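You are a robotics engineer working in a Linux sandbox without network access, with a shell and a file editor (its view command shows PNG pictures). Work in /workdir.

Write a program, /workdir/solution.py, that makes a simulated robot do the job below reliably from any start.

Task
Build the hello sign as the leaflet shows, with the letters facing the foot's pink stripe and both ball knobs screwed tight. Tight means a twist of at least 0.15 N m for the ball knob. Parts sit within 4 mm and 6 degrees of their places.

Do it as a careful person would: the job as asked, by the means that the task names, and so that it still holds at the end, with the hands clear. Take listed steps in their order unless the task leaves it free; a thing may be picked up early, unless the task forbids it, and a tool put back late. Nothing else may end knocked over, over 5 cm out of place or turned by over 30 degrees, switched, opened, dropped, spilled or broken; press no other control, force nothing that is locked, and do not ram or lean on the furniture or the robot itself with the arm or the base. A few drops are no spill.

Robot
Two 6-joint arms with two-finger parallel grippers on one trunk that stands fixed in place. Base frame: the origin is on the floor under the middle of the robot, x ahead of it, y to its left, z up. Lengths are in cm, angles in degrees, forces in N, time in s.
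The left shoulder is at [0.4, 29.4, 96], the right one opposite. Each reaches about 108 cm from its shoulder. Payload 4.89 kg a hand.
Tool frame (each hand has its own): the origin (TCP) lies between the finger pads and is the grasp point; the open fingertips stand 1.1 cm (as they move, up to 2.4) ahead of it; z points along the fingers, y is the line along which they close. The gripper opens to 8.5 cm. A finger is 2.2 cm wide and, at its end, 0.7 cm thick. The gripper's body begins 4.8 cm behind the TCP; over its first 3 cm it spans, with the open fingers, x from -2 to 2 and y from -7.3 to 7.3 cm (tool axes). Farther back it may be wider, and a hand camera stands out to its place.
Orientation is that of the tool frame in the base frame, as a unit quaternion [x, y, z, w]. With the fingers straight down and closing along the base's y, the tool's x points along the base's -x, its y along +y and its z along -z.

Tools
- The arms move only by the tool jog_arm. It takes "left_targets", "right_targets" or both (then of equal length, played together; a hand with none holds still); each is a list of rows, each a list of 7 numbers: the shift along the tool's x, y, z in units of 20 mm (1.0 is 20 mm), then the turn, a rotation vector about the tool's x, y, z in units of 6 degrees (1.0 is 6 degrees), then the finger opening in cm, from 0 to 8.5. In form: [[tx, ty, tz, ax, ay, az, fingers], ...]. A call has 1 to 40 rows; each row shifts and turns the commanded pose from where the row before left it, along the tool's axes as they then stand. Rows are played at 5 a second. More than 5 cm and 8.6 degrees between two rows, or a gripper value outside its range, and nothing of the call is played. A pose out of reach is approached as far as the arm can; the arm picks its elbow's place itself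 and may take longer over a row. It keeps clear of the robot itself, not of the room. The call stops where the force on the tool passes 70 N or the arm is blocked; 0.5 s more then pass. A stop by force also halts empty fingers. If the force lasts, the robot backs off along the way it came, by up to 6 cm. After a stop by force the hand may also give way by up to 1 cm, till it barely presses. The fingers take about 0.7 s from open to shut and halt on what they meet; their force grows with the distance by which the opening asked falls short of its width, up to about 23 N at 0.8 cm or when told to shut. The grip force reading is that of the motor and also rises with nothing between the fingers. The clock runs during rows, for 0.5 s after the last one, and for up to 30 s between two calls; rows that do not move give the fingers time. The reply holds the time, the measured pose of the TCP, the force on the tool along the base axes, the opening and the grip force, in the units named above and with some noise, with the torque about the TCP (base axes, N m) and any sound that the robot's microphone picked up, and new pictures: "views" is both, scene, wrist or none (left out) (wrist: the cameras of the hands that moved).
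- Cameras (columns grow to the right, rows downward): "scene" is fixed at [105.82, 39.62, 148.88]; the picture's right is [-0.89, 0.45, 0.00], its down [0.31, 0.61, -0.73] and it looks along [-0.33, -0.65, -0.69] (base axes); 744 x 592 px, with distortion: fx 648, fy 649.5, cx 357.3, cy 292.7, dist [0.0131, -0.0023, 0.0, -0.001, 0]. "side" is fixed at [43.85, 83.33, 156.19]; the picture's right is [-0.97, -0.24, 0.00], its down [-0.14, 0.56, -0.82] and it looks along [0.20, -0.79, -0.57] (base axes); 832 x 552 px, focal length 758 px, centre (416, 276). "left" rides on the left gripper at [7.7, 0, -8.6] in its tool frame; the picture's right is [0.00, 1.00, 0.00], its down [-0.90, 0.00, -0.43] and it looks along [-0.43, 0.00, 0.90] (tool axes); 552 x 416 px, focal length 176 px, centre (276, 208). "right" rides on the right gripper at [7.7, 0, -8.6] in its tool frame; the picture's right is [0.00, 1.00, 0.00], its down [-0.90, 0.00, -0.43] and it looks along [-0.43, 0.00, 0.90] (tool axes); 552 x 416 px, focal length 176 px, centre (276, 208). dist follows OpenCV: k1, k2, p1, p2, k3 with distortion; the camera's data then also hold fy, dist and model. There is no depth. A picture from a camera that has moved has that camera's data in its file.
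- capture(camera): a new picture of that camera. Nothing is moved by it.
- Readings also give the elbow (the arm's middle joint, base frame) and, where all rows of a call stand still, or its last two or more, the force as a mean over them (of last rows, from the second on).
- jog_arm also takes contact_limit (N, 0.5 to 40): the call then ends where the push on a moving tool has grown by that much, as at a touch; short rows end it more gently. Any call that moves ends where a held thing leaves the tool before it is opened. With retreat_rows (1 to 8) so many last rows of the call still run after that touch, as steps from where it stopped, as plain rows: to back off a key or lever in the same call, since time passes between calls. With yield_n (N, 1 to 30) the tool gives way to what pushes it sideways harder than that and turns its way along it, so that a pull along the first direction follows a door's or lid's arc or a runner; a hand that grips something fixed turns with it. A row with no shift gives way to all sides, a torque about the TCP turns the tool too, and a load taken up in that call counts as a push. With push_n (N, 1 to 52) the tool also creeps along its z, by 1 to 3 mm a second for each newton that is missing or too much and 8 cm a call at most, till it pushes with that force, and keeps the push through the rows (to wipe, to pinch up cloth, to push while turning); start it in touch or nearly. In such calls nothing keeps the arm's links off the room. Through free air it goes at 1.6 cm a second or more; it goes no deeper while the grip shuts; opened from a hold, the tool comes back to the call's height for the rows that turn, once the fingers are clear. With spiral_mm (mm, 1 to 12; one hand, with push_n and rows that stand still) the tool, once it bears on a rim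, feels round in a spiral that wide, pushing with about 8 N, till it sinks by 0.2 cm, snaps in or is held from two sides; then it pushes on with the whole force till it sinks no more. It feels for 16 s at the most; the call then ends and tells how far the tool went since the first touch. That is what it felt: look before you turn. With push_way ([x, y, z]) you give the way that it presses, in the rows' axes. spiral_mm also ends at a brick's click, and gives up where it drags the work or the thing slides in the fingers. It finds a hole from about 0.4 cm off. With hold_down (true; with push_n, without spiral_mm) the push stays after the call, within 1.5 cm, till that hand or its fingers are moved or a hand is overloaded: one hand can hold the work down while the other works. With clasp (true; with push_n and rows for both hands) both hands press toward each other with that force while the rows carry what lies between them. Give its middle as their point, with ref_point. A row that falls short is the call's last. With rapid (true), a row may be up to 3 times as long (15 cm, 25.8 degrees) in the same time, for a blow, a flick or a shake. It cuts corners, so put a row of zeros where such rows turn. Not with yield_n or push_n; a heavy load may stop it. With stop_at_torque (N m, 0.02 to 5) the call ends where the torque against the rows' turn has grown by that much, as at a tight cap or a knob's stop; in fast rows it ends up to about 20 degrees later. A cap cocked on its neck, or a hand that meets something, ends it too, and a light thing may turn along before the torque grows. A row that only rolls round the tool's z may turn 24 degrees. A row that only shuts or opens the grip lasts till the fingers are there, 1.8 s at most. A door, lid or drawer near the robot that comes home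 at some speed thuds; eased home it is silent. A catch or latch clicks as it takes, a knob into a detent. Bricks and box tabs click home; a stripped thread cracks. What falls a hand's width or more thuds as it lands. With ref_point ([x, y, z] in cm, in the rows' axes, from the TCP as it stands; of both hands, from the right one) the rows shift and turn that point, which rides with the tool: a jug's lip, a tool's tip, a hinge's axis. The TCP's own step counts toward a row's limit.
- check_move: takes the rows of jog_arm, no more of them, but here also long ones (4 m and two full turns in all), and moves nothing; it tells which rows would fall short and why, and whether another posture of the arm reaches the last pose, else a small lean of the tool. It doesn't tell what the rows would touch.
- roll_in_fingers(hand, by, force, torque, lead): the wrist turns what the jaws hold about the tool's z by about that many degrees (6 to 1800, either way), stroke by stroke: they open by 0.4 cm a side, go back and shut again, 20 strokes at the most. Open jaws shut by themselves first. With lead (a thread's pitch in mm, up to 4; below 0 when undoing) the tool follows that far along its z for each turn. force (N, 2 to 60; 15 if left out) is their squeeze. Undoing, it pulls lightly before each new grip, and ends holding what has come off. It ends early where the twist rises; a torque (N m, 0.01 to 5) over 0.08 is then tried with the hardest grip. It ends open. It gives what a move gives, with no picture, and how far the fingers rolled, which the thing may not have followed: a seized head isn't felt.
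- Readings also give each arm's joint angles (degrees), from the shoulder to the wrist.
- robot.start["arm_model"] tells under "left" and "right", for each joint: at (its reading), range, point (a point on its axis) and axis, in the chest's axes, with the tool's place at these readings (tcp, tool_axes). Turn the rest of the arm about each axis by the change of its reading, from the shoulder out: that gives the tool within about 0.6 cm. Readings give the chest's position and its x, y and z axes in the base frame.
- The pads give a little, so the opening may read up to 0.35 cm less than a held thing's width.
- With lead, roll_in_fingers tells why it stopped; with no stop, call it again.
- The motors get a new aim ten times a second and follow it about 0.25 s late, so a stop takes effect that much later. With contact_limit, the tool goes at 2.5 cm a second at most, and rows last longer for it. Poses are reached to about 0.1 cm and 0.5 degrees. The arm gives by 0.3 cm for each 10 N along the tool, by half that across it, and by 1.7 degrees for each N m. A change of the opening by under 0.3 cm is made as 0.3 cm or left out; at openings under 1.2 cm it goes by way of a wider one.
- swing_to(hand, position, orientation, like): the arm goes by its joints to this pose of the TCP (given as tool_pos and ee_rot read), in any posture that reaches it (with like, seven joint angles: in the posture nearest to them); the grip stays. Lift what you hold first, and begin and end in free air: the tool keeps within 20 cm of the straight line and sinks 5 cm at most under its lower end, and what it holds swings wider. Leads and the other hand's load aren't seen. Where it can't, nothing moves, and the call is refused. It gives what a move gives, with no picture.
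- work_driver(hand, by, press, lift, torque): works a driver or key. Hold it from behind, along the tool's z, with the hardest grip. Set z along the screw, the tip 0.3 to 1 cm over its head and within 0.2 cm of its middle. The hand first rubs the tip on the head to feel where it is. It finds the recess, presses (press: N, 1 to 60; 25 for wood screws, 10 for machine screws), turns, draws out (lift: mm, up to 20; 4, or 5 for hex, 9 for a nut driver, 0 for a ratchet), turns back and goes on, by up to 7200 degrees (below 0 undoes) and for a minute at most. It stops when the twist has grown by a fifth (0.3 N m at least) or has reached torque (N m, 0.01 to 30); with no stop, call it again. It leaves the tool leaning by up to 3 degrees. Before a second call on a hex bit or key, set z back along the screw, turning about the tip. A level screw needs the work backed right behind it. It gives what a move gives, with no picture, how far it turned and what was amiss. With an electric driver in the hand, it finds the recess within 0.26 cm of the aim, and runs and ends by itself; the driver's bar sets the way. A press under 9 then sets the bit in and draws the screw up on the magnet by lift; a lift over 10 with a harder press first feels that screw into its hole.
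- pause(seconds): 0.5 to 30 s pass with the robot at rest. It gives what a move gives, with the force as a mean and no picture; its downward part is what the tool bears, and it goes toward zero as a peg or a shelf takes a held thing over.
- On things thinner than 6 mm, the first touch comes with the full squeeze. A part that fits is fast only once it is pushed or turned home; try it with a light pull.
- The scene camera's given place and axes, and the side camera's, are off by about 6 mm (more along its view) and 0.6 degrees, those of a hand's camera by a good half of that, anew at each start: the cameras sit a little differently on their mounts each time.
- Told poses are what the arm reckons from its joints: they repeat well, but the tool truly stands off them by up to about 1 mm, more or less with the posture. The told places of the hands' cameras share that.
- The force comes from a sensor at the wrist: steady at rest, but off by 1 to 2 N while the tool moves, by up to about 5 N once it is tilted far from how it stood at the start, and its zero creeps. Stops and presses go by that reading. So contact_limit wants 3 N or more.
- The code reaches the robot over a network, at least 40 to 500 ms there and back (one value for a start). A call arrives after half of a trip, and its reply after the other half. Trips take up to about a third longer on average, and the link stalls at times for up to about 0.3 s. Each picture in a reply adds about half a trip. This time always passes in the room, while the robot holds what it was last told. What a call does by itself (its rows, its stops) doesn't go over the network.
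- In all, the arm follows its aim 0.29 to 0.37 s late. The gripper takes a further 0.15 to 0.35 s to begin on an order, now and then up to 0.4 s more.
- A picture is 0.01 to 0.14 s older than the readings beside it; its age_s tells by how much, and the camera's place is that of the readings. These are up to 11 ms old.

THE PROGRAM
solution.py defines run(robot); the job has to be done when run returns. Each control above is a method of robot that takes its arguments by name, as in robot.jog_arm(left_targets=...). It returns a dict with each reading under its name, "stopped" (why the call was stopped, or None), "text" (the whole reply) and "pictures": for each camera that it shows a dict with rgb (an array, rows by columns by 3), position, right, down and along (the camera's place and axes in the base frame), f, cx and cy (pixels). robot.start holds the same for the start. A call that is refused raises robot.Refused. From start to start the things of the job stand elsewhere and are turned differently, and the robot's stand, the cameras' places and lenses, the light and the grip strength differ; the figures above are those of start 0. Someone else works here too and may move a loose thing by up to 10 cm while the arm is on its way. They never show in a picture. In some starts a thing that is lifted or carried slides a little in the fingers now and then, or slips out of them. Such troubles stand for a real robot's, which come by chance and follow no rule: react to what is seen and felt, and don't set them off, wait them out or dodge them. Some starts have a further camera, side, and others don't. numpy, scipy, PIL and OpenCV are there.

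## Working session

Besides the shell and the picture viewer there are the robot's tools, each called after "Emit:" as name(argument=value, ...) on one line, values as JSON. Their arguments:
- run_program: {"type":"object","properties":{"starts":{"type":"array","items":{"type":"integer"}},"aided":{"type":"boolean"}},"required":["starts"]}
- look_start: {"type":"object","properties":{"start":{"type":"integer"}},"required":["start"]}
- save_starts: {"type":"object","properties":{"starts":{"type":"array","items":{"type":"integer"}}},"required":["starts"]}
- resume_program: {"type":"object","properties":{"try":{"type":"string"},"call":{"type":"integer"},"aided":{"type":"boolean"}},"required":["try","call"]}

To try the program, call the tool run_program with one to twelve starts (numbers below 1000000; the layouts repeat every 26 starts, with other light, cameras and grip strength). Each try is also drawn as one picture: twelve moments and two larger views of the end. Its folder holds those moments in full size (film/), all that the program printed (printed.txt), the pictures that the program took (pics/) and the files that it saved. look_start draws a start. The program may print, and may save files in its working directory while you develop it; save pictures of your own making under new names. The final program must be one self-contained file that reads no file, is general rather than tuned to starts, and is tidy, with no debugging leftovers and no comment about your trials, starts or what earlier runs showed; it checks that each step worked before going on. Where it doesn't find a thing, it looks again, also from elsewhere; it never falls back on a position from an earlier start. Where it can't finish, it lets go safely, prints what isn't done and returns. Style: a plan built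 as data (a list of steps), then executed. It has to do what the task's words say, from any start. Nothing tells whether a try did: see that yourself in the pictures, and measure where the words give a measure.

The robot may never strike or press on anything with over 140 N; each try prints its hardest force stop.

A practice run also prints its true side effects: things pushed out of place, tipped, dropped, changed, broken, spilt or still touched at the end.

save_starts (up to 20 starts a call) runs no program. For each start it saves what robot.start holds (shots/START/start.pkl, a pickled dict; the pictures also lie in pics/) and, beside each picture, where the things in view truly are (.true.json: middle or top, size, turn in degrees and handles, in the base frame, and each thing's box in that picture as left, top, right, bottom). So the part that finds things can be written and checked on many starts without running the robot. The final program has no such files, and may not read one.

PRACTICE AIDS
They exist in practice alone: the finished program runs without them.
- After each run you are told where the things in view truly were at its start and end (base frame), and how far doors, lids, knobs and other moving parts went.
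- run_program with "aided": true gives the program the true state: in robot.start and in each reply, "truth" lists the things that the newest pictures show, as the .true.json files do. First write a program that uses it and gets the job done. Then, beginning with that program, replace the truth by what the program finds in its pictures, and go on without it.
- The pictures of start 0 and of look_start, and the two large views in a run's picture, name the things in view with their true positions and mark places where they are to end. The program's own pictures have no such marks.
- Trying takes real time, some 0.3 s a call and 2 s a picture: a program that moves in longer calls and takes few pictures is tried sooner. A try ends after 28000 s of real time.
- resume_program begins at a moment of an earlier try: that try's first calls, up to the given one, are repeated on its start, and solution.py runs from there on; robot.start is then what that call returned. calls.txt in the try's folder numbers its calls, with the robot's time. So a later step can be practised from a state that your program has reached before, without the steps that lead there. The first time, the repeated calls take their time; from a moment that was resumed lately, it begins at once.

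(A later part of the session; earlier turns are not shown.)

```bash
cd /workdir && ls && ls dev && wc -l dev/*.py && cat dev/a_geom.py
```

```text
dev
k0.py
mk.sh
pics
runs
sh.py
shots
solution.py
start0
t1.py
t2.py
tr.py
v
a_geom.py
b_arm.py
c_kit.py
d_plan.py
e_arm.py
x1.py
x2.py
x3.py
x4.py
x5.py
x6.py
x7.py
x8.py
x9.py
x_base.py
x_lab.py
x_truth.py
  170 dev/a_geom.py
   87 dev/b_arm.py
  112 dev/c_kit.py
  219 dev/d_plan.py
   80 dev/e_arm.py
   24 dev/x1.py
   38 dev/x2.py
   26 dev/x3.py
   19 dev/x4.py
   27 dev/x5.py
   18 dev/x6.py
   13 dev/x7.py
    9 dev/x8.py
    5 dev/x9.py
   60 dev/x_base.py
   99 dev/x_lab.py
   28 dev/x_truth.py
 1034 total
"""Builds the HELLO sign.

Lengths are in cm and angles in degrees. A pose is a 4 x 4 matrix in the base frame.
"""
import functools
import itertools
from dataclasses import astuple, dataclass, field

import cv2
import numpy as np
from scipy.spatial.transform import Rotation


# ---------------------------------------------------------------- geometry

X, Y, Z = np.eye(3)


def unit(v):
    v = np.asarray(v, float)
    return v / np.maximum(np.linalg.norm(v, axis=-1, keepdims=True), 1e-12)


def pose(place=(0, 0, 0), axes=None):
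    place = np.asarray(place, float)
    axes = np.eye(3) if axes is None else np.asarray(axes, float)
    out = np.zeros(np.broadcast_shapes(place.shape[:-1], axes.shape[:-2]) + (4, 4))
    out[..., :3, :3], out[..., :3, 3], out[..., 3, 3] = axes, place, 1
    return out


def shift(x=0.0, y=0.0, z=0.0):
    return pose(np.stack(np.broadcast_arrays(x, y, z), -1))


def turn(axis, degrees):
    vectors = np.radians(np.asarray(degrees, float))[..., None] * unit(axis)
    axes = Rotation.from_rotvec(vectors.reshape(-1, 3)).as_matrix()
    return pose(axes=axes.reshape(vectors.shape + (3,)))


def aimed(place, z, y):
    """The pose at a place whose z is as given and whose y is as near as can be to the one given."""
    z = unit(z)
    x = unit(np.cross(y, z))
    return pose(place, np.stack(np.broadcast_arrays(x, np.cross(z, x), z), -1))


def inverse(frame):
    axes = np.swapaxes(frame[..., :3, :3], -1, -2)
    return pose(-(axes @ frame[..., :3, 3:])[..., 0], axes)


def carry(frame, points):
    return np.asarray(points, float) @ np.swapaxes(frame[..., :3, :3], -1, -2) + frame[..., None, :3, 3]


def twisted(frame, twist):
    """The frame shifted and turned along its own axes by six numbers (cm, radians)."""
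    return frame @ pose(twist[:3], Rotation.from_rotvec(twist[3:]).as_matrix())


def twist_between(a, b):
    step = inverse(a) @ b
    return np.r_[step[:3, 3], Rotation.from_matrix(step[:3, :3]).as_rotvec()]


def apart(a, b):
    """Distance (cm) and angle (degrees) between two poses."""
    twist = twist_between(a, b)
    return np.linalg.norm(twist[:3]), np.degrees(np.linalg.norm(twist[3:]))


def between(a, b, count):
    """Poses along the straight way from a (left out) to b."""
    share = np.arange(1, count + 1)[:, None] / count
    twist = twist_between(a, b)
    return a @ pose(share * twist[:3], Rotation.from_rotvec(share * twist[3:]).as_matrix())


def heading(direction):
    return np.degrees(np.arctan2(direction[1], direction[0]))


@dataclass
class Boxes:
    """Oriented boxes: their poses and half sizes."""
    frames: np.ndarray
    halves: np.ndarray

    @staticmethod
    def spanning(*spans):
        """Upright boxes, each given as (x0, x1, y0, y1, z0, z1)."""
        spans = np.array(spans, float).reshape(-1, 3, 2)
        return Boxes(pose(spans.mean(2)), np.abs(spans[..., 1] - spans[..., 0]) / 2)

    @staticmethod
    def joined(groups):
        groups = [Boxes.spanning(), *groups]
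        return Boxes(np.concatenate([g.frames for g in groups]), np.concatenate([g.halves for g in groups]))

    def at(self, frame):
        return Boxes(frame @ self.frames, self.halves)

    def grown(self, by):
        return Boxes(self.frames, np.maximum(self.halves + by, 1e-3))

    def only(self, which):
        return Boxes(self.frames[which], self.halves[which])

    def corners(self):
        signs = np.array(list(itertools.product((-1, 1), repeat=3)))
        return carry(self.frames, self.halves[:, None] * signs).reshape(-1, 3)

    def local(self, points):
        axes = self.frames[:, :3, :3]
        offsets = np.einsum("kij,ki->kj", axes, self.frames[:, :3, 3])
        flat = points.reshape(-1, 3) @ axes.transpose(1, 0, 2).reshape(3, -1)
        return flat.reshape(points.shape[:-1] + offsets.shape) - offsets

    def distances(self, points):
        """Distance from each point to each box; 0 inside."""
        beyond = np.maximum(np.abs(self.local(points)) - self.halves, 0)
        return np.sqrt(np.einsum("...i,...i->...", beyond, beyond))

    def hide(self, eye, points):
        """Which points have a box between them and the eye."""
        start = self.local(eye)
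        way = self.local(points) - start
        way = np.where(np.abs(way) < 1e-9, 1e-9, way)
        middle, spread = -start / way, self.halves / np.abs(way)
        enter, leave = (middle - spread).max(-1), (middle + spread).min(-1)
        return ((enter < leave) & (enter < 1) & (leave > 0)).any(-1)


def separation(frames_a, halves_a, frames_b, halves_b):
    """The widest gap between paired boxes along any separating axis; negative where they overlap."""
    back = np.swapaxes(frames_a[:, :3, :3], 1, 2)
    axes = back @ frames_b[:, :3, :3]
    offset = (back @ (frames_b[:, :3, 3:] - frames_a[:, :3, 3:]))[..., 0]
    size = np.abs(axes)
    gap_a = np.abs(offset) - halves_a - np.einsum("nij,nj->ni", size, halves_b)
    gap_b = np.abs(np.einsum("nij,ni->nj", axes, offset)) - halves_b - np.einsum("nij,ni->nj", size, halves_a)
    one, two = [1, 2, 0], [2, 0, 1]
    across = (np.abs(offset[:, two, None] * axes[:, one] - offset[:, one, None] * axes[:, two])
              - halves_a[:, one, None] * size[:, two] - halves_a[:, two, None] * size[:, one]
              - halves_b[:, None, one] * size[:, :, two] - halves_b[:, None, two] * size[:, :, one])
    length = np.sqrt(np.maximum(1 - axes ** 2, 1e-12))
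    gap_c = np.where(length > 0.05, across / length, -np.inf)
    return np.maximum(np.maximum(gap_a.max(1), gap_b.max(1)), gap_c.max((1, 2)))


def clearance(frames, halves, obstacles, enough):
    """For each of many sets of boxes, how far it stays from the obstacles, up to `enough`."""
    halves = np.broadcast_to(halves, frames.shape[:2] + (3,))
    result = np.full(len(frames), float(enough))
    if not frames.size or not len(obstacles.frames):
        return result
    centres, radii = frames[..., :3, 3], np.linalg.norm(halves, axis=-1)
    middle = centres.mean(1)
    extent = (np.linalg.norm(centres - middle[:, None], axis=-1) + radii).max(1)
    sets, others = np.nonzero(obstacles.distances(middle) < extent[:, None] + enough)
    for first in range(0, len(sets), 20000):
        n, k = sets[first:first + 20000], others[first:first + 20000]
        local = (centres[n] - obstacles.frames[k, None, :3, 3]) @ obstacles.frames[k, :3, :3]
        beyond = np.maximum(np.abs(local) - obstacles.halves[k, None], 0)
        pair, m = np.nonzero(np.einsum("...i,...i->...", beyond, beyond) < (radii[n] + enough) ** 2)
        n, k = n[pair], k[pair]
        np.minimum.at(result, n, separation(frames[n, m], halves[n, m], obstacles.frames[k], obstacles.halves[k]))
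    return result
```

```bash
cd /workdir && cat dev/b_arm.py dev/c_kit.py
```

```text
# ---------------------------------------------------------------- the robot's build

UPPER_ARM, FOREARM, WRIST_ASIDE, WRIST_ON, HAND_LENGTH = 42.5, 39.2, 13.4, 10.0, 24.2
JOINT_LOW = np.array([-165, -90, 11, -60, 18, -173.5])
JOINT_HIGH = np.array([165, 105, 158, 268, 162, 173.5])
JOINT_SWEEP = np.radians([85, 85, 55, 30, 27, 12])
TOOL_AT_ZERO = pose(axes=[[-1, 0, 0], [0, 0, 1], [0, 1, 0]])
CAMERA_IN_TOOL = aimed((7.7, 0, -8.6), (-0.43, 0, 0.903), (-0.903, 0, -0.43))
WIDEST = 8.5
ARM_BALLS = [np.array(balls, float) for balls in (
    [(0, 13.8, z, 6.2) for z in (-27, -18, -9)] + [(0, 15, 0, 7.2), (0, 6, 0, 6.5), (0, 0, 0, 6.5)],
    [(0, 0.7, z, 4.7) for z in (-30, -25, -20, -15, -10, -5)] + [(0, y, 0, 4.7) for y in (-2, 3, 8)],
    [(x, 0, 0, 4.7) for x in (-12, -8, -4)],
    [(0, 0, z, 4.5) for z in (-26.3, -22, -18, -15)])]
ARM_RADII = np.concatenate(ARM_BALLS)[:, 3]
FOREARM_BALLS = slice(0, 15)
HAND_MARGINS = np.array([0.1] * 2 + [0.15] * 2 + [0.3] * 9)[:, None]


class Linkage:
    """One arm's kinematics, elbow up and wrist outward. The left arm is the right one's mirror image."""

    def __init__(self, side, start):
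        self.side = side
        self.base = np.add(start["chest position"], start["arm_model"][side]["point"][0])
        hand = 1 if side == "right" else -1
        self.mirror = pose(self.base, np.diag([1, hand, 1]))
        self.unmirror = np.diag([1.0, hand, 1, 1])

    def links(self, joints):
        """The frames of the turret, the elbow, the forearm's end and the wrist, and the tool's pose."""
        q = np.moveaxis(np.asarray(joints, float), -1, 0)
        turret = self.mirror @ turn(Z, q[0])
        elbow = turret @ turn(Y, q[1]) @ shift(z=UPPER_ARM)
        end = elbow @ turn(Y, q[2]) @ shift(z=FOREARM)
        wrist = end @ turn(Y, -q[3]) @ shift(WRIST_ON, WRIST_ASIDE)
        tool = wrist @ turn(X, -q[4]) @ turn(Y, q[5]) @ TOOL_AT_ZERO @ shift(z=HAND_LENGTH) @ self.unmirror
        return turret, elbow, end, wrist, tool

    def tool(self, joints):
        return self.links(joints)[-1]

    def solve(self, tools):
        """Joint angles for tool poses, and whether each pose is within reach."""
        local = inverse(self.mirror) @ tools @ self.unmirror
        wrist = local[..., :3, 3] - HAND_LENGTH * local[..., :3, 2]
        out = np.sqrt(np.maximum(wrist[..., 0] ** 2 + wrist[..., 1] ** 2 - WRIST_ASIDE ** 2, 1e-9))
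        swing = np.arctan2(wrist[..., 1], wrist[..., 0]) - np.arctan2(WRIST_ASIDE, out)
        m = turn(Z, -np.degrees(swing)) @ local @ inverse(TOOL_AT_ZERO)
        pitch = np.arctan2(-m[..., 0, 1], -m[..., 2, 1])
        bend = np.arccos(np.clip(m[..., 1, 1], -1, 1))
        roll = np.arctan2(-m[..., 1, 0], m[..., 1, 2])
        far, high = out - WRIST_ON * np.cos(pitch), wrist[..., 2] + WRIST_ON * np.sin(pitch)
        cosine = (far ** 2 + high ** 2 - UPPER_ARM ** 2 - FOREARM ** 2) / (2 * UPPER_ARM * FOREARM)
        elbow = np.arccos(np.clip(cosine, -1, 1))
        shoulder = np.arctan2(far, high) - np.arctan2(FOREARM * np.sin(elbow), UPPER_ARM + FOREARM * np.cos(elbow))
        joints = np.degrees(np.stack([swing, shoulder, elbow, shoulder + elbow - pitch, bend, roll], -1))
        joints[..., 3] = (joints[..., 3] + 76) % 360 - 76
        return joints, ((joints >= JOINT_LOW) & (joints <= JOINT_HIGH)).all(-1)

    def balls(self, links):
        """The middles of the balls that stand for the arm."""
        return np.concatenate([carry(frame, balls[:, :3]) for frame, balls in zip(links[1:], ARM_BALLS)], -2)


def fingertip(gap):
    """How far the fingertips stand ahead of the TCP at an opening."""
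    return np.sqrt(5.7 ** 2 - (np.asarray(gap) / 2 - 0.55) ** 2) - 3.27


@functools.lru_cache(None)
def hand_shape(gap):
    """The hand as boxes in the tool frame; the pads come first."""
    tip, inner = float(fingertip(gap)), gap / 2
    spans = [(1.1, 0.7, 3.75, 0.0), (0.8, 1.25, 4.2, 0.7), (1.4, 3.1, 5.4, 3.8)]
    fingers = Boxes.spanning(*[(-x, x, side * inner, side * (inner + y), tip - back, tip - front)
                               for x, y, back, front in spans for side in (-1, 1)])
    ends = np.array([(0, inner + 2.5, tip - 5), (0, min(5.9 + 0.15 * gap, 6.6), -6.2 - 0.29 * gap)])
    ends = np.array([ends * (1, -1, 1), ends])
    along = ends[:, 1] - ends[:, 0]
    levers = Boxes(aimed(ends.mean(1), along, X), np.tile([0.6, 1.4, np.linalg.norm(along[0]) / 2 + 0.5], (2, 1)))
    body = Boxes.spanning((-1.95, 1.95, -inner - 1.6, inner + 1.6, -6.5, tip - 4.1), (-2, 2, -6.4, 6.4, -9.7, -6.0),
                          (-3.75, 3.75, -3.9, 3.9, -14, -7.9), (-5.6, -3, -1.8, 1.8, -12, -8),
                          (3.7, 9.9, -1.3, 1.3, -12.4, -8.1))
    return Boxes.joined([fingers, levers, body])


# ---------------------------------------------------------------- the kit

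@dataclass
class Grasps:
    """Ways to hold a part: the tool's pose in the part's frame, the width held, and how little it is liked."""
    tools: np.ndarray
    widths: np.ndarray
    costs: np.ndarray

    @staticmethod
    def joined(groups):
        return Grasps(*(np.concatenate(column) for column in zip(*map(astuple, groups))))


def pinches(points, across, width, inward, angles, beyond, cost=0.0):
    """Grasps that close along `across`, come along `inward` turned by each angle, and pass each point by `beyond`."""
    tools, costs = [], []
    for point, angle, side in itertools.product(points, angles, (1, -1)):
        way = turn(across, angle)[:3, :3] @ inward
        depth = beyond(angle) if callable(beyond) else beyond
        tools.append(aimed(point + way * (depth - fingertip(width)), way, side * across))
        costs.append(cost(angle) if callable(cost) else cost)
    return Grasps(np.array(tools), np.full(len(tools), width), np.array(costs, float))


def down_to(floor):
    """For slanted fingers, how far they may pass a point so that their lower corner ends `floor` beyond it."""
    return lambda angle: (floor - 1.1 * abs(np.sin(np.radians(angle)))) / max(np.cos(np.radians(angle)), 0.5)


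def by_slant(per_degree, straight=0.0):
    return lambda angle: straight + per_degree * abs(angle)


@dataclass(eq=False)
class Kind:
    name: str
    boxes: Boxes
    grasps: Grasps = None
    alike: np.ndarray = field(default_factory=lambda: np.eye(4)[None])
    rests: tuple = ()

    def __post_init__(self):
        if self.grasps is not None:
            hands = [hand_shape(width + 0.2).at(tool) for tool, width in zip(self.grasps.tools, self.grasps.widths)]
            room = clearance(np.array([hand.frames for hand in hands]), np.array([hand.halves for hand in hands]),
                             self.boxes, 1)
            self.grasps = Grasps(*(column[room > 0.05] for column in astuple(self.grasps)))


SLANTS = (-60, -45, -30, -15, 0, 15, 30, 45, 60)
ANY_TURN = turn(Z, np.arange(0, 360, 15))
HALF_TURN = turn(Z, [0, 180])

FOOT = Kind("foot", Boxes.spanning((-10, 10, -4, 4, 0, 4)))
BLOCK = Kind("block", Boxes.spanning((-10.8, 10.8, -2.5, 2.5, 0, 3.2)))
HOLDER = Kind("holder", Boxes.spanning((-11, 11, -4.4, 4.4, 0, 1.0), *[
    (x - 1.0, x + 1.0, y - 0.6, y + 0.6, 1.0, 2.3) for x in np.arange(-2, 3) * 4.6 for y in (-3.8, 3.8)]))

POST = Kind(
    "post", Boxes.spanning((-1, 1, -1.2, 1.2, 0, 22.5), (-0.6, -0.1, -0.25, 0.25, 22.5, 24.7)),
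    Grasps.joined(
        [pinches([(0, 0, z)], X, 2.0, side * Y, SLANTS, down_to(0.95), abs(z - 14) / 12)
         for z in (6, 10, 14, 17, 20) for side in (1, -1)]
        + [pinches([(0, 0, z)], Y, 2.4, side * X, SLANTS, down_to(0.75), abs(z - 14) / 12)
           for z in (10, 14, 19) for side in (1, -1)]
        + [pinches([(0, 0, 21.3)], Y, 2.4, -Z, (-30, -15, 0, 15, 30), 0.5)]),
    rests=(shift(z=1.2) @ turn(X, 90) @ shift(z=-12),))

TILE = Kind(
    "tile", Boxes.spanning((-2.9, 2.9, -0.8, 0.6, -1.9, 1.9), (-3.7, 3.7, -0.33, 0.33, -1.9, 1.9)),
    Grasps.joined(
        [pinches([(0, -0.1, 0.6)], Y, 1.4, -Z, SLANTS, by_slant(-0.015, 1.0), by_slant(0.03)),
         pinches([(0, -0.1, -0.6)], Y, 1.4, Z, SLANTS, by_slant(-0.015, 1.0), 1.0),
         pinches([(1.0, -0.1, 0)], Y, 1.4, -X, (-45, -30, 0, 30, 45), 0.7, 1.0),
         pinches([(-1.0, -0.1, 0)], Y, 1.4, X, (-45, -30, 0, 30, 45), 0.7, 1.0),
         pinches([(0, 0, 0)], X, 7.4, Y, SLANTS, down_to(0.45), 1.5),
         pinches([(0, 0, 0)], X, 7.4, -Y, SLANTS, down_to(0.45), 1.5),
         pinches([(0, 0, 0)], X, 7.4, -Z, (-15, 0, 15), 0.3, 1.5),
         pinches([(0, 0, 0)], Z, 3.8, Y, (-45, -30, 0, 30, 45), down_to(0.45), 1.0),
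         pinches([(0, 0, 0)], Z, 3.8, -Y, (-45, -30, 0, 30, 45), down_to(0.45), 1.0)]),
    rests=(shift(z=1.9), shift(z=0.6) @ turn(X, -90)))

RAIL = Kind(
    "rail", Boxes.spanning((-6, 6, -1.3, 1.3, -0.6, 0.6)),
    Grasps.joined([pinches([(x, 0, 0)], Y, 2.6, -Z, SLANTS[1:-1], down_to(0.4), by_slant(0.02, abs(x) / 3))
                   for x in (-4.5, -2.5, 0, 2.5, 4.5)]),
    alike=HALF_TURN, rests=(shift(z=0.6),))

KNOB = Kind(
    "knob", Boxes.spanning((-1.1, 1.1, -1.1, 1.1, -1.1, 1.1), (-0.8, 0.8, -0.8, 0.8, -1.9, 0)),
    Grasps.joined([pinches([(0, 0, 0)], Y, 2.7, -Z, np.arange(0, 76, 12.5), 0.6)]
                  + [pinches([(0, 0, 0)], unit(Y + skew * Z), 2.7, unit(skew * Y - Z), (50, 75), 0.6, 0.8)
                     for skew in (-0.2, 0.2)]),
    alike=ANY_TURN, rests=(shift(z=1.9), shift(z=1.35) @ turn(Y, -75)))

HEART = Kind(
    "heart", Boxes.spanning((-1.8, 1.8, -0.7, 0.7, 1.1, 4.5), (-0.6, 0.6, -0.5, 0.5, 0, 1.1)),
    Grasps.joined([pinches([(0, 0, 3.2)], Y, 1.4, -Z, SLANTS, 0.7, by_slant(0.02)),
                   pinches([(0, 0, 3.4)], X, 3.6, -Z, SLANTS, 0.7, 1.0)]),
    alike=HALF_TURN)


def tulip(length):
    head = length - 1.2
    return Kind(
        "tulip", Boxes.spanning((-1.2, 1.2, -1.2, 1.2, head - 1.2, length), (-0.3, 0.3, -0.3, 0.3, 0, head)),
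        Grasps.joined([pinches([(0, 0, head - 3.9)], Y, 0.6, -Z, (-75, -60, -45, 45, 60, 75), 0.8),
                       pinches([(0, 0, head)], Y, 2.4, -Z, SLANTS, 0.8, 1.5)]),
        alike=ANY_TURN)
```

```bash
cd /workdir && cat dev/d_plan.py dev/e_arm.py
```

```text
# ---------------------------------------------------------------- planning

PLAY = 1.2          # the fingers open this much wider than what they take
RUN_IN = 4.5        # length of the straight way in to a grasp and out of it
ROOMY = 1.5         # clearance that is kept in free travel
REGRASP = 6.0       # cost of setting a part down and taking it anew


@dataclass
class Stance:
    """A pose in which a part stands by itself, and how far it has to rise to come free."""
    pose: np.ndarray
    rise: float = 1.0
    cost: float = 0.0


class Planner:
    def __init__(self, linkage):
        self.linkage = linkage
        self.random = np.random.default_rng(1)

    def slack(self, joints, gap, obstacles, load=None, enough=ROOMY):
        """How much room each posture leaves round the arm, the hand and what it holds, up to `enough`."""
        links = self.linkage.links(joints)
        tools, balls = links[-1], self.linkage.balls(links)
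        hand = hand_shape(round(float(gap), 1)).grown(HAND_MARGINS)
        boxes = hand if load is None else Boxes.joined([hand, load])
        room = clearance(tools[:, None] @ boxes.frames, boxes.halves, obstacles, enough)
        room = np.minimum(room, (obstacles.distances(balls).min(-1) - ARM_RADII).min(-1) - 0.5)
        own = boxes.distances(carry(inverse(tools), balls[:, FOREARM_BALLS])).min(-1)
        return np.minimum(room, (own - ARM_RADII[FOREARM_BALLS]).min(-1) - 1.5)

    def strain(self, joints):
        """How awkward postures are: stretched out, or near a wrist's limit."""
        return (np.maximum(30 - joints[..., 2], 0) / 15 + np.maximum(np.abs(joints[..., 4] - 90) - 45, 0) / 25
                + np.maximum(np.abs(joints[..., 5]) - 150, 0) / 20)

    def rate(self, tools, widths, openings, rise, obstacles):
        """The cost of having the hand at each pose: it comes in open, shuts and rises. Infinite where it cannot."""
        stops = np.array([tools, tools @ shift(z=-RUN_IN / 2), tools @ shift(z=-RUN_IN), shift(z=rise) @ tools])
        joints, reached = self.linkage.solve(stops)
        fine = reached.all(0) & (np.abs(joints - joints[0]).max((0, 2)) < 70)
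        room = np.where(fine, ROOMY, -1.0)
        for stop, gaps in ((0, openings), (2, openings), (1, openings), (0, widths), (3, widths)):
            for gap in np.unique(gaps[room > 0]):
                some = np.flatnonzero((gaps == gap) & (room > 0))
                room[some] = np.minimum(room[some], self.slack(joints[stop, some], gap, obstacles, enough=1.0))
        slant = np.degrees(np.arccos(np.clip(-tools[:, 2, 2], -1, 1)))
        cost = self.strain(joints[0]) + (slant / 55) ** 2 + 1.5 * (1 - room) ** 2
        return np.where(room > 0, cost, np.inf)

    def path(self, start, goal, gap, obstacles, load=None, allowed=None):
        """Postures that lead from one to another clear of everything, or None. `allowed` vets the tool's poses."""
        ends = np.array([start, goal])
        for roomy, growth, rounds in ((3.0, 0.12, 16), (1.6, 0.05, 30), (0.8, 0.01, 80)):
            spare = np.minimum(self.slack(ends, gap, obstacles, load, roomy), roomy) - 0.1

            def free(joints):
                away = np.linalg.norm((joints[:, None] - ends) * JOINT_SWEEP, axis=-1)
                needed = np.minimum((spare + growth * away).min(1), roomy - 0.1)
                fine = self.slack(joints, gap, obstacles, load, roomy) >= needed
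                return fine if allowed is None else fine & allowed(self.linkage.tool(joints))

            way = self.connect(ends, free, rounds)
            if way is not None:
                return self.shortened(way, free)
        return None

    @staticmethod
    def advance(starts, goals, free, stride=1.0):
        """The share of each straight way that is free."""
        counts = (np.linalg.norm((goals - starts) * JOINT_SWEEP, axis=-1) / stride).astype(int) + 1
        done, going = np.zeros(len(starts), int), np.arange(len(starts))
        while len(going):
            steps = np.minimum(done[going, None] + np.arange(1, max(64 // len(going), 6) + 1), counts[going, None])
            joints = starts[going, None] + (steps / counts[going, None])[..., None] * (goals - starts)[going, None]
            fine = np.logical_and.accumulate(free(joints.reshape(-1, 6)).reshape(steps.shape), 1)
            done[going] = np.maximum(done[going], (steps * fine).max(1))
            going = going[fine[:, -1] & (done[going] < counts[going])]
        return done / counts

    def connect(self, ends, free, rounds):
        """Grows a tree of free ways from each end till the two meet."""
        nodes, parents, sides = ends, np.array([-1, -1]), np.array([0, 1])

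        def grow(side, targets):
            nonlocal nodes, parents, sides
            own = np.flatnonzero(sides == side)
            near = own[np.linalg.norm((nodes[own] - targets[:, None]) * JOINT_SWEEP, axis=-1).argmin(1)]
            share = self.advance(nodes[near], targets, free)
            kept = np.flatnonzero(share > 0)
            reached = nodes[near] + share[:, None] * (targets - nodes[near])
            nodes, parents = np.vstack([nodes, reached[kept]]), np.r_[parents, near[kept]]
            sides = np.r_[sides, np.full(len(kept), side)]
            return len(nodes) - len(kept) + np.arange(len(kept)), kept, share[kept]

        def lineage(node):
            return [] if node < 0 else [nodes[node], *lineage(parents[node])]

        fresh = np.array([1])
        for number in range(rounds):
            side = number % 2
            if len(fresh):
                added, kept, share = grow(side, nodes[fresh])
                if (share == 1).any():
                    ways = [np.array(lineage(a)[:0:-1] + lineage(b))
                            for a, b in zip(added[share == 1], fresh[kept[share == 1]])]
                    way = min(ways, key=lambda w: np.linalg.norm(np.diff(w, axis=0) * JOINT_SWEEP, axis=-1).sum())
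                    return way[::-1] if side else way
            fresh = grow(side, self.detours(nodes[sides == side], nodes[sides != side]))[0]
        return None

    def detours(self, near, far, count=20):
        """Random postures round and above some others, some of them part of the way to further ones."""
        near, far = self.random.choice(near, count), self.random.choice(far, count)
        tools = self.linkage.tool(near + np.clip(self.random.uniform(-1, 0.7, (count, 1)), 0, 1) * (far - near))
        spread = self.random.uniform(3, 16, (count, 1))
        step = spread * (self.random.uniform(0, 1, (count, 1)) * Z + self.random.normal(0, 0.4, (count, 3))
                         - self.random.uniform(0, 0.5, (count, 1)) * tools[:, :3, 2])
        sway = Rotation.from_rotvec(spread / 70 * self.random.normal(0, 1, (count, 3))).as_matrix()
        joints, reached = self.linkage.solve(pose(step) @ tools @ pose(axes=sway))
        return np.vstack([joints[reached], far[:1]])

    def shortened(self, way, free):
        """Cuts the corners of a way where that is free."""
        for _ in range(2 if len(way) > 2 else 0):
            dense = np.vstack([np.linspace(a, b, 3, endpoint=False) for a, b in zip(way, way[1:])] + [way[-1:]])[::-1]
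            kept = [0]
            while kept[-1] < len(dense) - 1:
                later = dense[kept[-1] + 1:]
                share = self.advance(np.broadcast_to(dense[kept[-1]], later.shape), later, free)
                kept.append(kept[-1] + 1 + np.flatnonzero(share == 1).max(initial=0))
            way = dense[kept]
        return way

    def prices(self, kind, stances, obstacles, wanted=None, leaning=False):
        """For each stance and grasp, the least cost over the part's like poses, and the pose that has it."""
        grasps = kind.grasps
        likes, extra = kind.alike, np.zeros(len(kind.alike))
        poses = np.array([stance.pose for stance in stances])[:, None] @ likes
        if leaning:
            poses, extra = leant(kind, stances[0].pose)
        tools = poses[:, :, None] @ grasps.tools
        worth = tools[..., 2, 2] < 0.1
        if wanted is not None:
            worth &= wanted
        stance, like, grasp = np.nonzero(worth)
        rises = np.array([s.rise for s in stances])[stance]
        openings = np.minimum(grasps.widths[grasp] + PLAY + extra[like], WIDEST)
        table = np.full(worth.shape, np.inf)
        table[worth] = (self.rate(tools[worth], grasps.widths[grasp], openings, rises, obstacles)
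                        + 3 * extra[like] + np.array([s.cost for s in stances])[stance])
        best = table.argmin(1)
        return table.min(1), np.take_along_axis(poses, best[..., None, None], 1), extra[best]

    def moves(self, kind, start, goals, stopovers, now, then=None):
        """Next moves that lead a part to one of its goals, the best first.

        `stopovers` gives the stances where it may be set down on the way. The last move is made among the
        obstacles `then`, all before it among those of `now`.
        """
        grasps = kind.grasps
        placing, place_poses, _ = self.prices(kind, goals, then or now)
        placing = placing + grasps.costs
        finish = placing.min(0)
        if not np.isfinite(finish).any():
            return []
        taking, take_poses, _ = self.prices(kind, [start], then or now, np.isfinite(finish))
        moves = [Move(taking[0, g] + finish[g], g, take_poses[0, g], 0.0, goals[k], place_poses[k, g], True)
                 for g, k in enumerate(placing.argmin(0)) if np.isfinite(taking[0, g] + finish[g])]
        if min((move.cost for move in moves), default=np.inf) > REGRASP:
            moves += self.moves_by_way_of(kind, start, stopovers(), finish, now, then)
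        return sorted(moves, key=lambda move: move.cost)

    def moves_by_way_of(self, kind, start, stances, finish, now, then):
        if not stances:
            return []
        taking, take_poses, wider = (column[0] for column in self.prices(kind, [start], now, leaning=True))
        if not np.isfinite(taking).any():
            return []
        carrying = 0.3 * kind.grasps.costs
        setting, set_poses, _ = self.prices(kind, stances, now, np.isfinite(taking) | np.isfinite(finish))
        last = setting if then is None else self.prices(kind, stances, then, np.isfinite(finish))[0]
        onward = (last + finish).min(1)
        if not np.isfinite(taking + setting + onward[:, None]).any():
            setting, set_poses, _ = self.prices(kind, stances, now)
            for _ in range(2):
                via = (setting + carrying + REGRASP + onward[:, None]).min(0)
                onward = np.minimum(onward, (setting + via).min(1))
        total = taking + carrying + setting + REGRASP + onward[:, None]
        return [Move(total[k, g], g, take_poses[g], wider[g], stances[k], set_poses[k, g], False)
                for k, g in zip(*np.unravel_index(np.argsort(total, axis=None)[:40], total.shape))
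                if np.isfinite(total[k, g])]


@dataclass
class Move:
    """Taking a part with one grasp and setting it somewhere."""
    cost: float
    grasp: int
    source: np.ndarray
    wider: float
    stance: Stance
    target: np.ndarray
    last: bool


def leant(kind, lying):
    """Poses that a part takes on when leaning fingers shut on it, and how much wider they have to open for that."""
    poses, wider = list(lying @ kind.alike), [0.0] * len(kind.alike)
    if kind is POST and abs(lying[2, 2]) < 0.5:
        for angle in (-24, -16, -8, 8, 16, 24):
            rolled = lying @ turn(Z, angle)
            upward = max((side * rolled[:3, axis] for axis in (0, 1) for side in (1, -1)), key=lambda way: way[2])
            poses.append(pose(upward * abs(angle) / 26) @ rolled)
            wider.append(round(abs(angle) / 50, 1))
    return np.array(poses)[None], np.array(wider)


# ---------------------------------------------------------------- driving an arm

class Trouble(Exception):
    """Something did not go as it should have."""


class Arm:
    """One arm of the robot. Every move is reckoned from the pose that was last read."""

    def __init__(self, robot, side):
        self.robot, self.side = robot, side
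        self.linkage = Linkage(side, robot.start)
        self.reading = robot.start
        self.opening = min(self.gap, WIDEST)

    def read(self, name):
        return self.reading[f"{self.side}_{name}"]

    @property
    def tool(self):
        return pose(self.read("tool_pos"), Rotation.from_quat(self.read("ee_rot")).as_matrix())

    @property
    def joints(self):
        return np.delete(self.read("joint angles"), 2)

    @property
    def gap(self):
        return self.read("finger_gap")

    @property
    def force(self):
        return np.array(self.reading.get(f"{self.side}_mean force", self.read("contact_force")))

    def jog(self, poses, **options):
        """Goes through the poses, and tells why it stopped early, if it did."""
        steps = [twist_between(a, b) for a, b in zip([self.tool, *poses], poses)]
        rows = [[*map(float, step[:3] / 2), *map(float, np.degrees(step[3:]) / 6), float(self.opening)]
                for step in steps]
        for first in range(0, len(rows), 40):
            self.reading = self.robot.jog_arm(**{f"{self.side}_targets": rows[first:first + 40]}, views="none", **options)
            if self.reading["stopped"]:
                break
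        return self.reading["stopped"]

    def line(self, goal, stride=2.0, **options):
        distance, angle = apart(self.tool, goal)
        return self.jog(between(self.tool, goal, int(max(distance / stride, angle / 6)) + 1), **options)

    def stay(self, rows=3, **options):
        return self.jog([self.tool] * rows, **options)

    def settle(self, goal):
        """Takes out what is left between the tool and its goal."""
        for _ in range(3):
            distance, angle = apart(self.tool, goal)
            if distance < 0.06 and angle < 0.3:
                break
            self.line(goal)

    def follow(self, postures):
        """Goes along straight ways between postures, slowing at each of them."""
        for a, b in zip(postures, postures[1:]):
            fine = self.linkage.tool(np.linspace(a, b, 201))
            pace = np.array([apart(p, q) for p, q in zip(fine, fine[1:])]) / (3.0, 6.5)
            covered = np.r_[0, np.cumsum(pace.max(1))]
            count = int(covered[-1]) + 2
            share = np.linspace(0, 1, count + 2)[1:]
            eased = 0.7 * share + 0.3 * share * share * (3 - 2 * share)
            along = np.interp(eased * covered[-1], covered, np.linspace(0, 1, 201))
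            way = self.linkage.tool(a + along[:, None] * (b - a))
            stopped = self.jog(way)
            if stopped or apart(self.tool, way[-1])[0] > 1.5:
                raise Trouble(f"the arm did not get through ({stopped})")

    def grip(self, opening):
        self.opening = opening
        self.stay()
```

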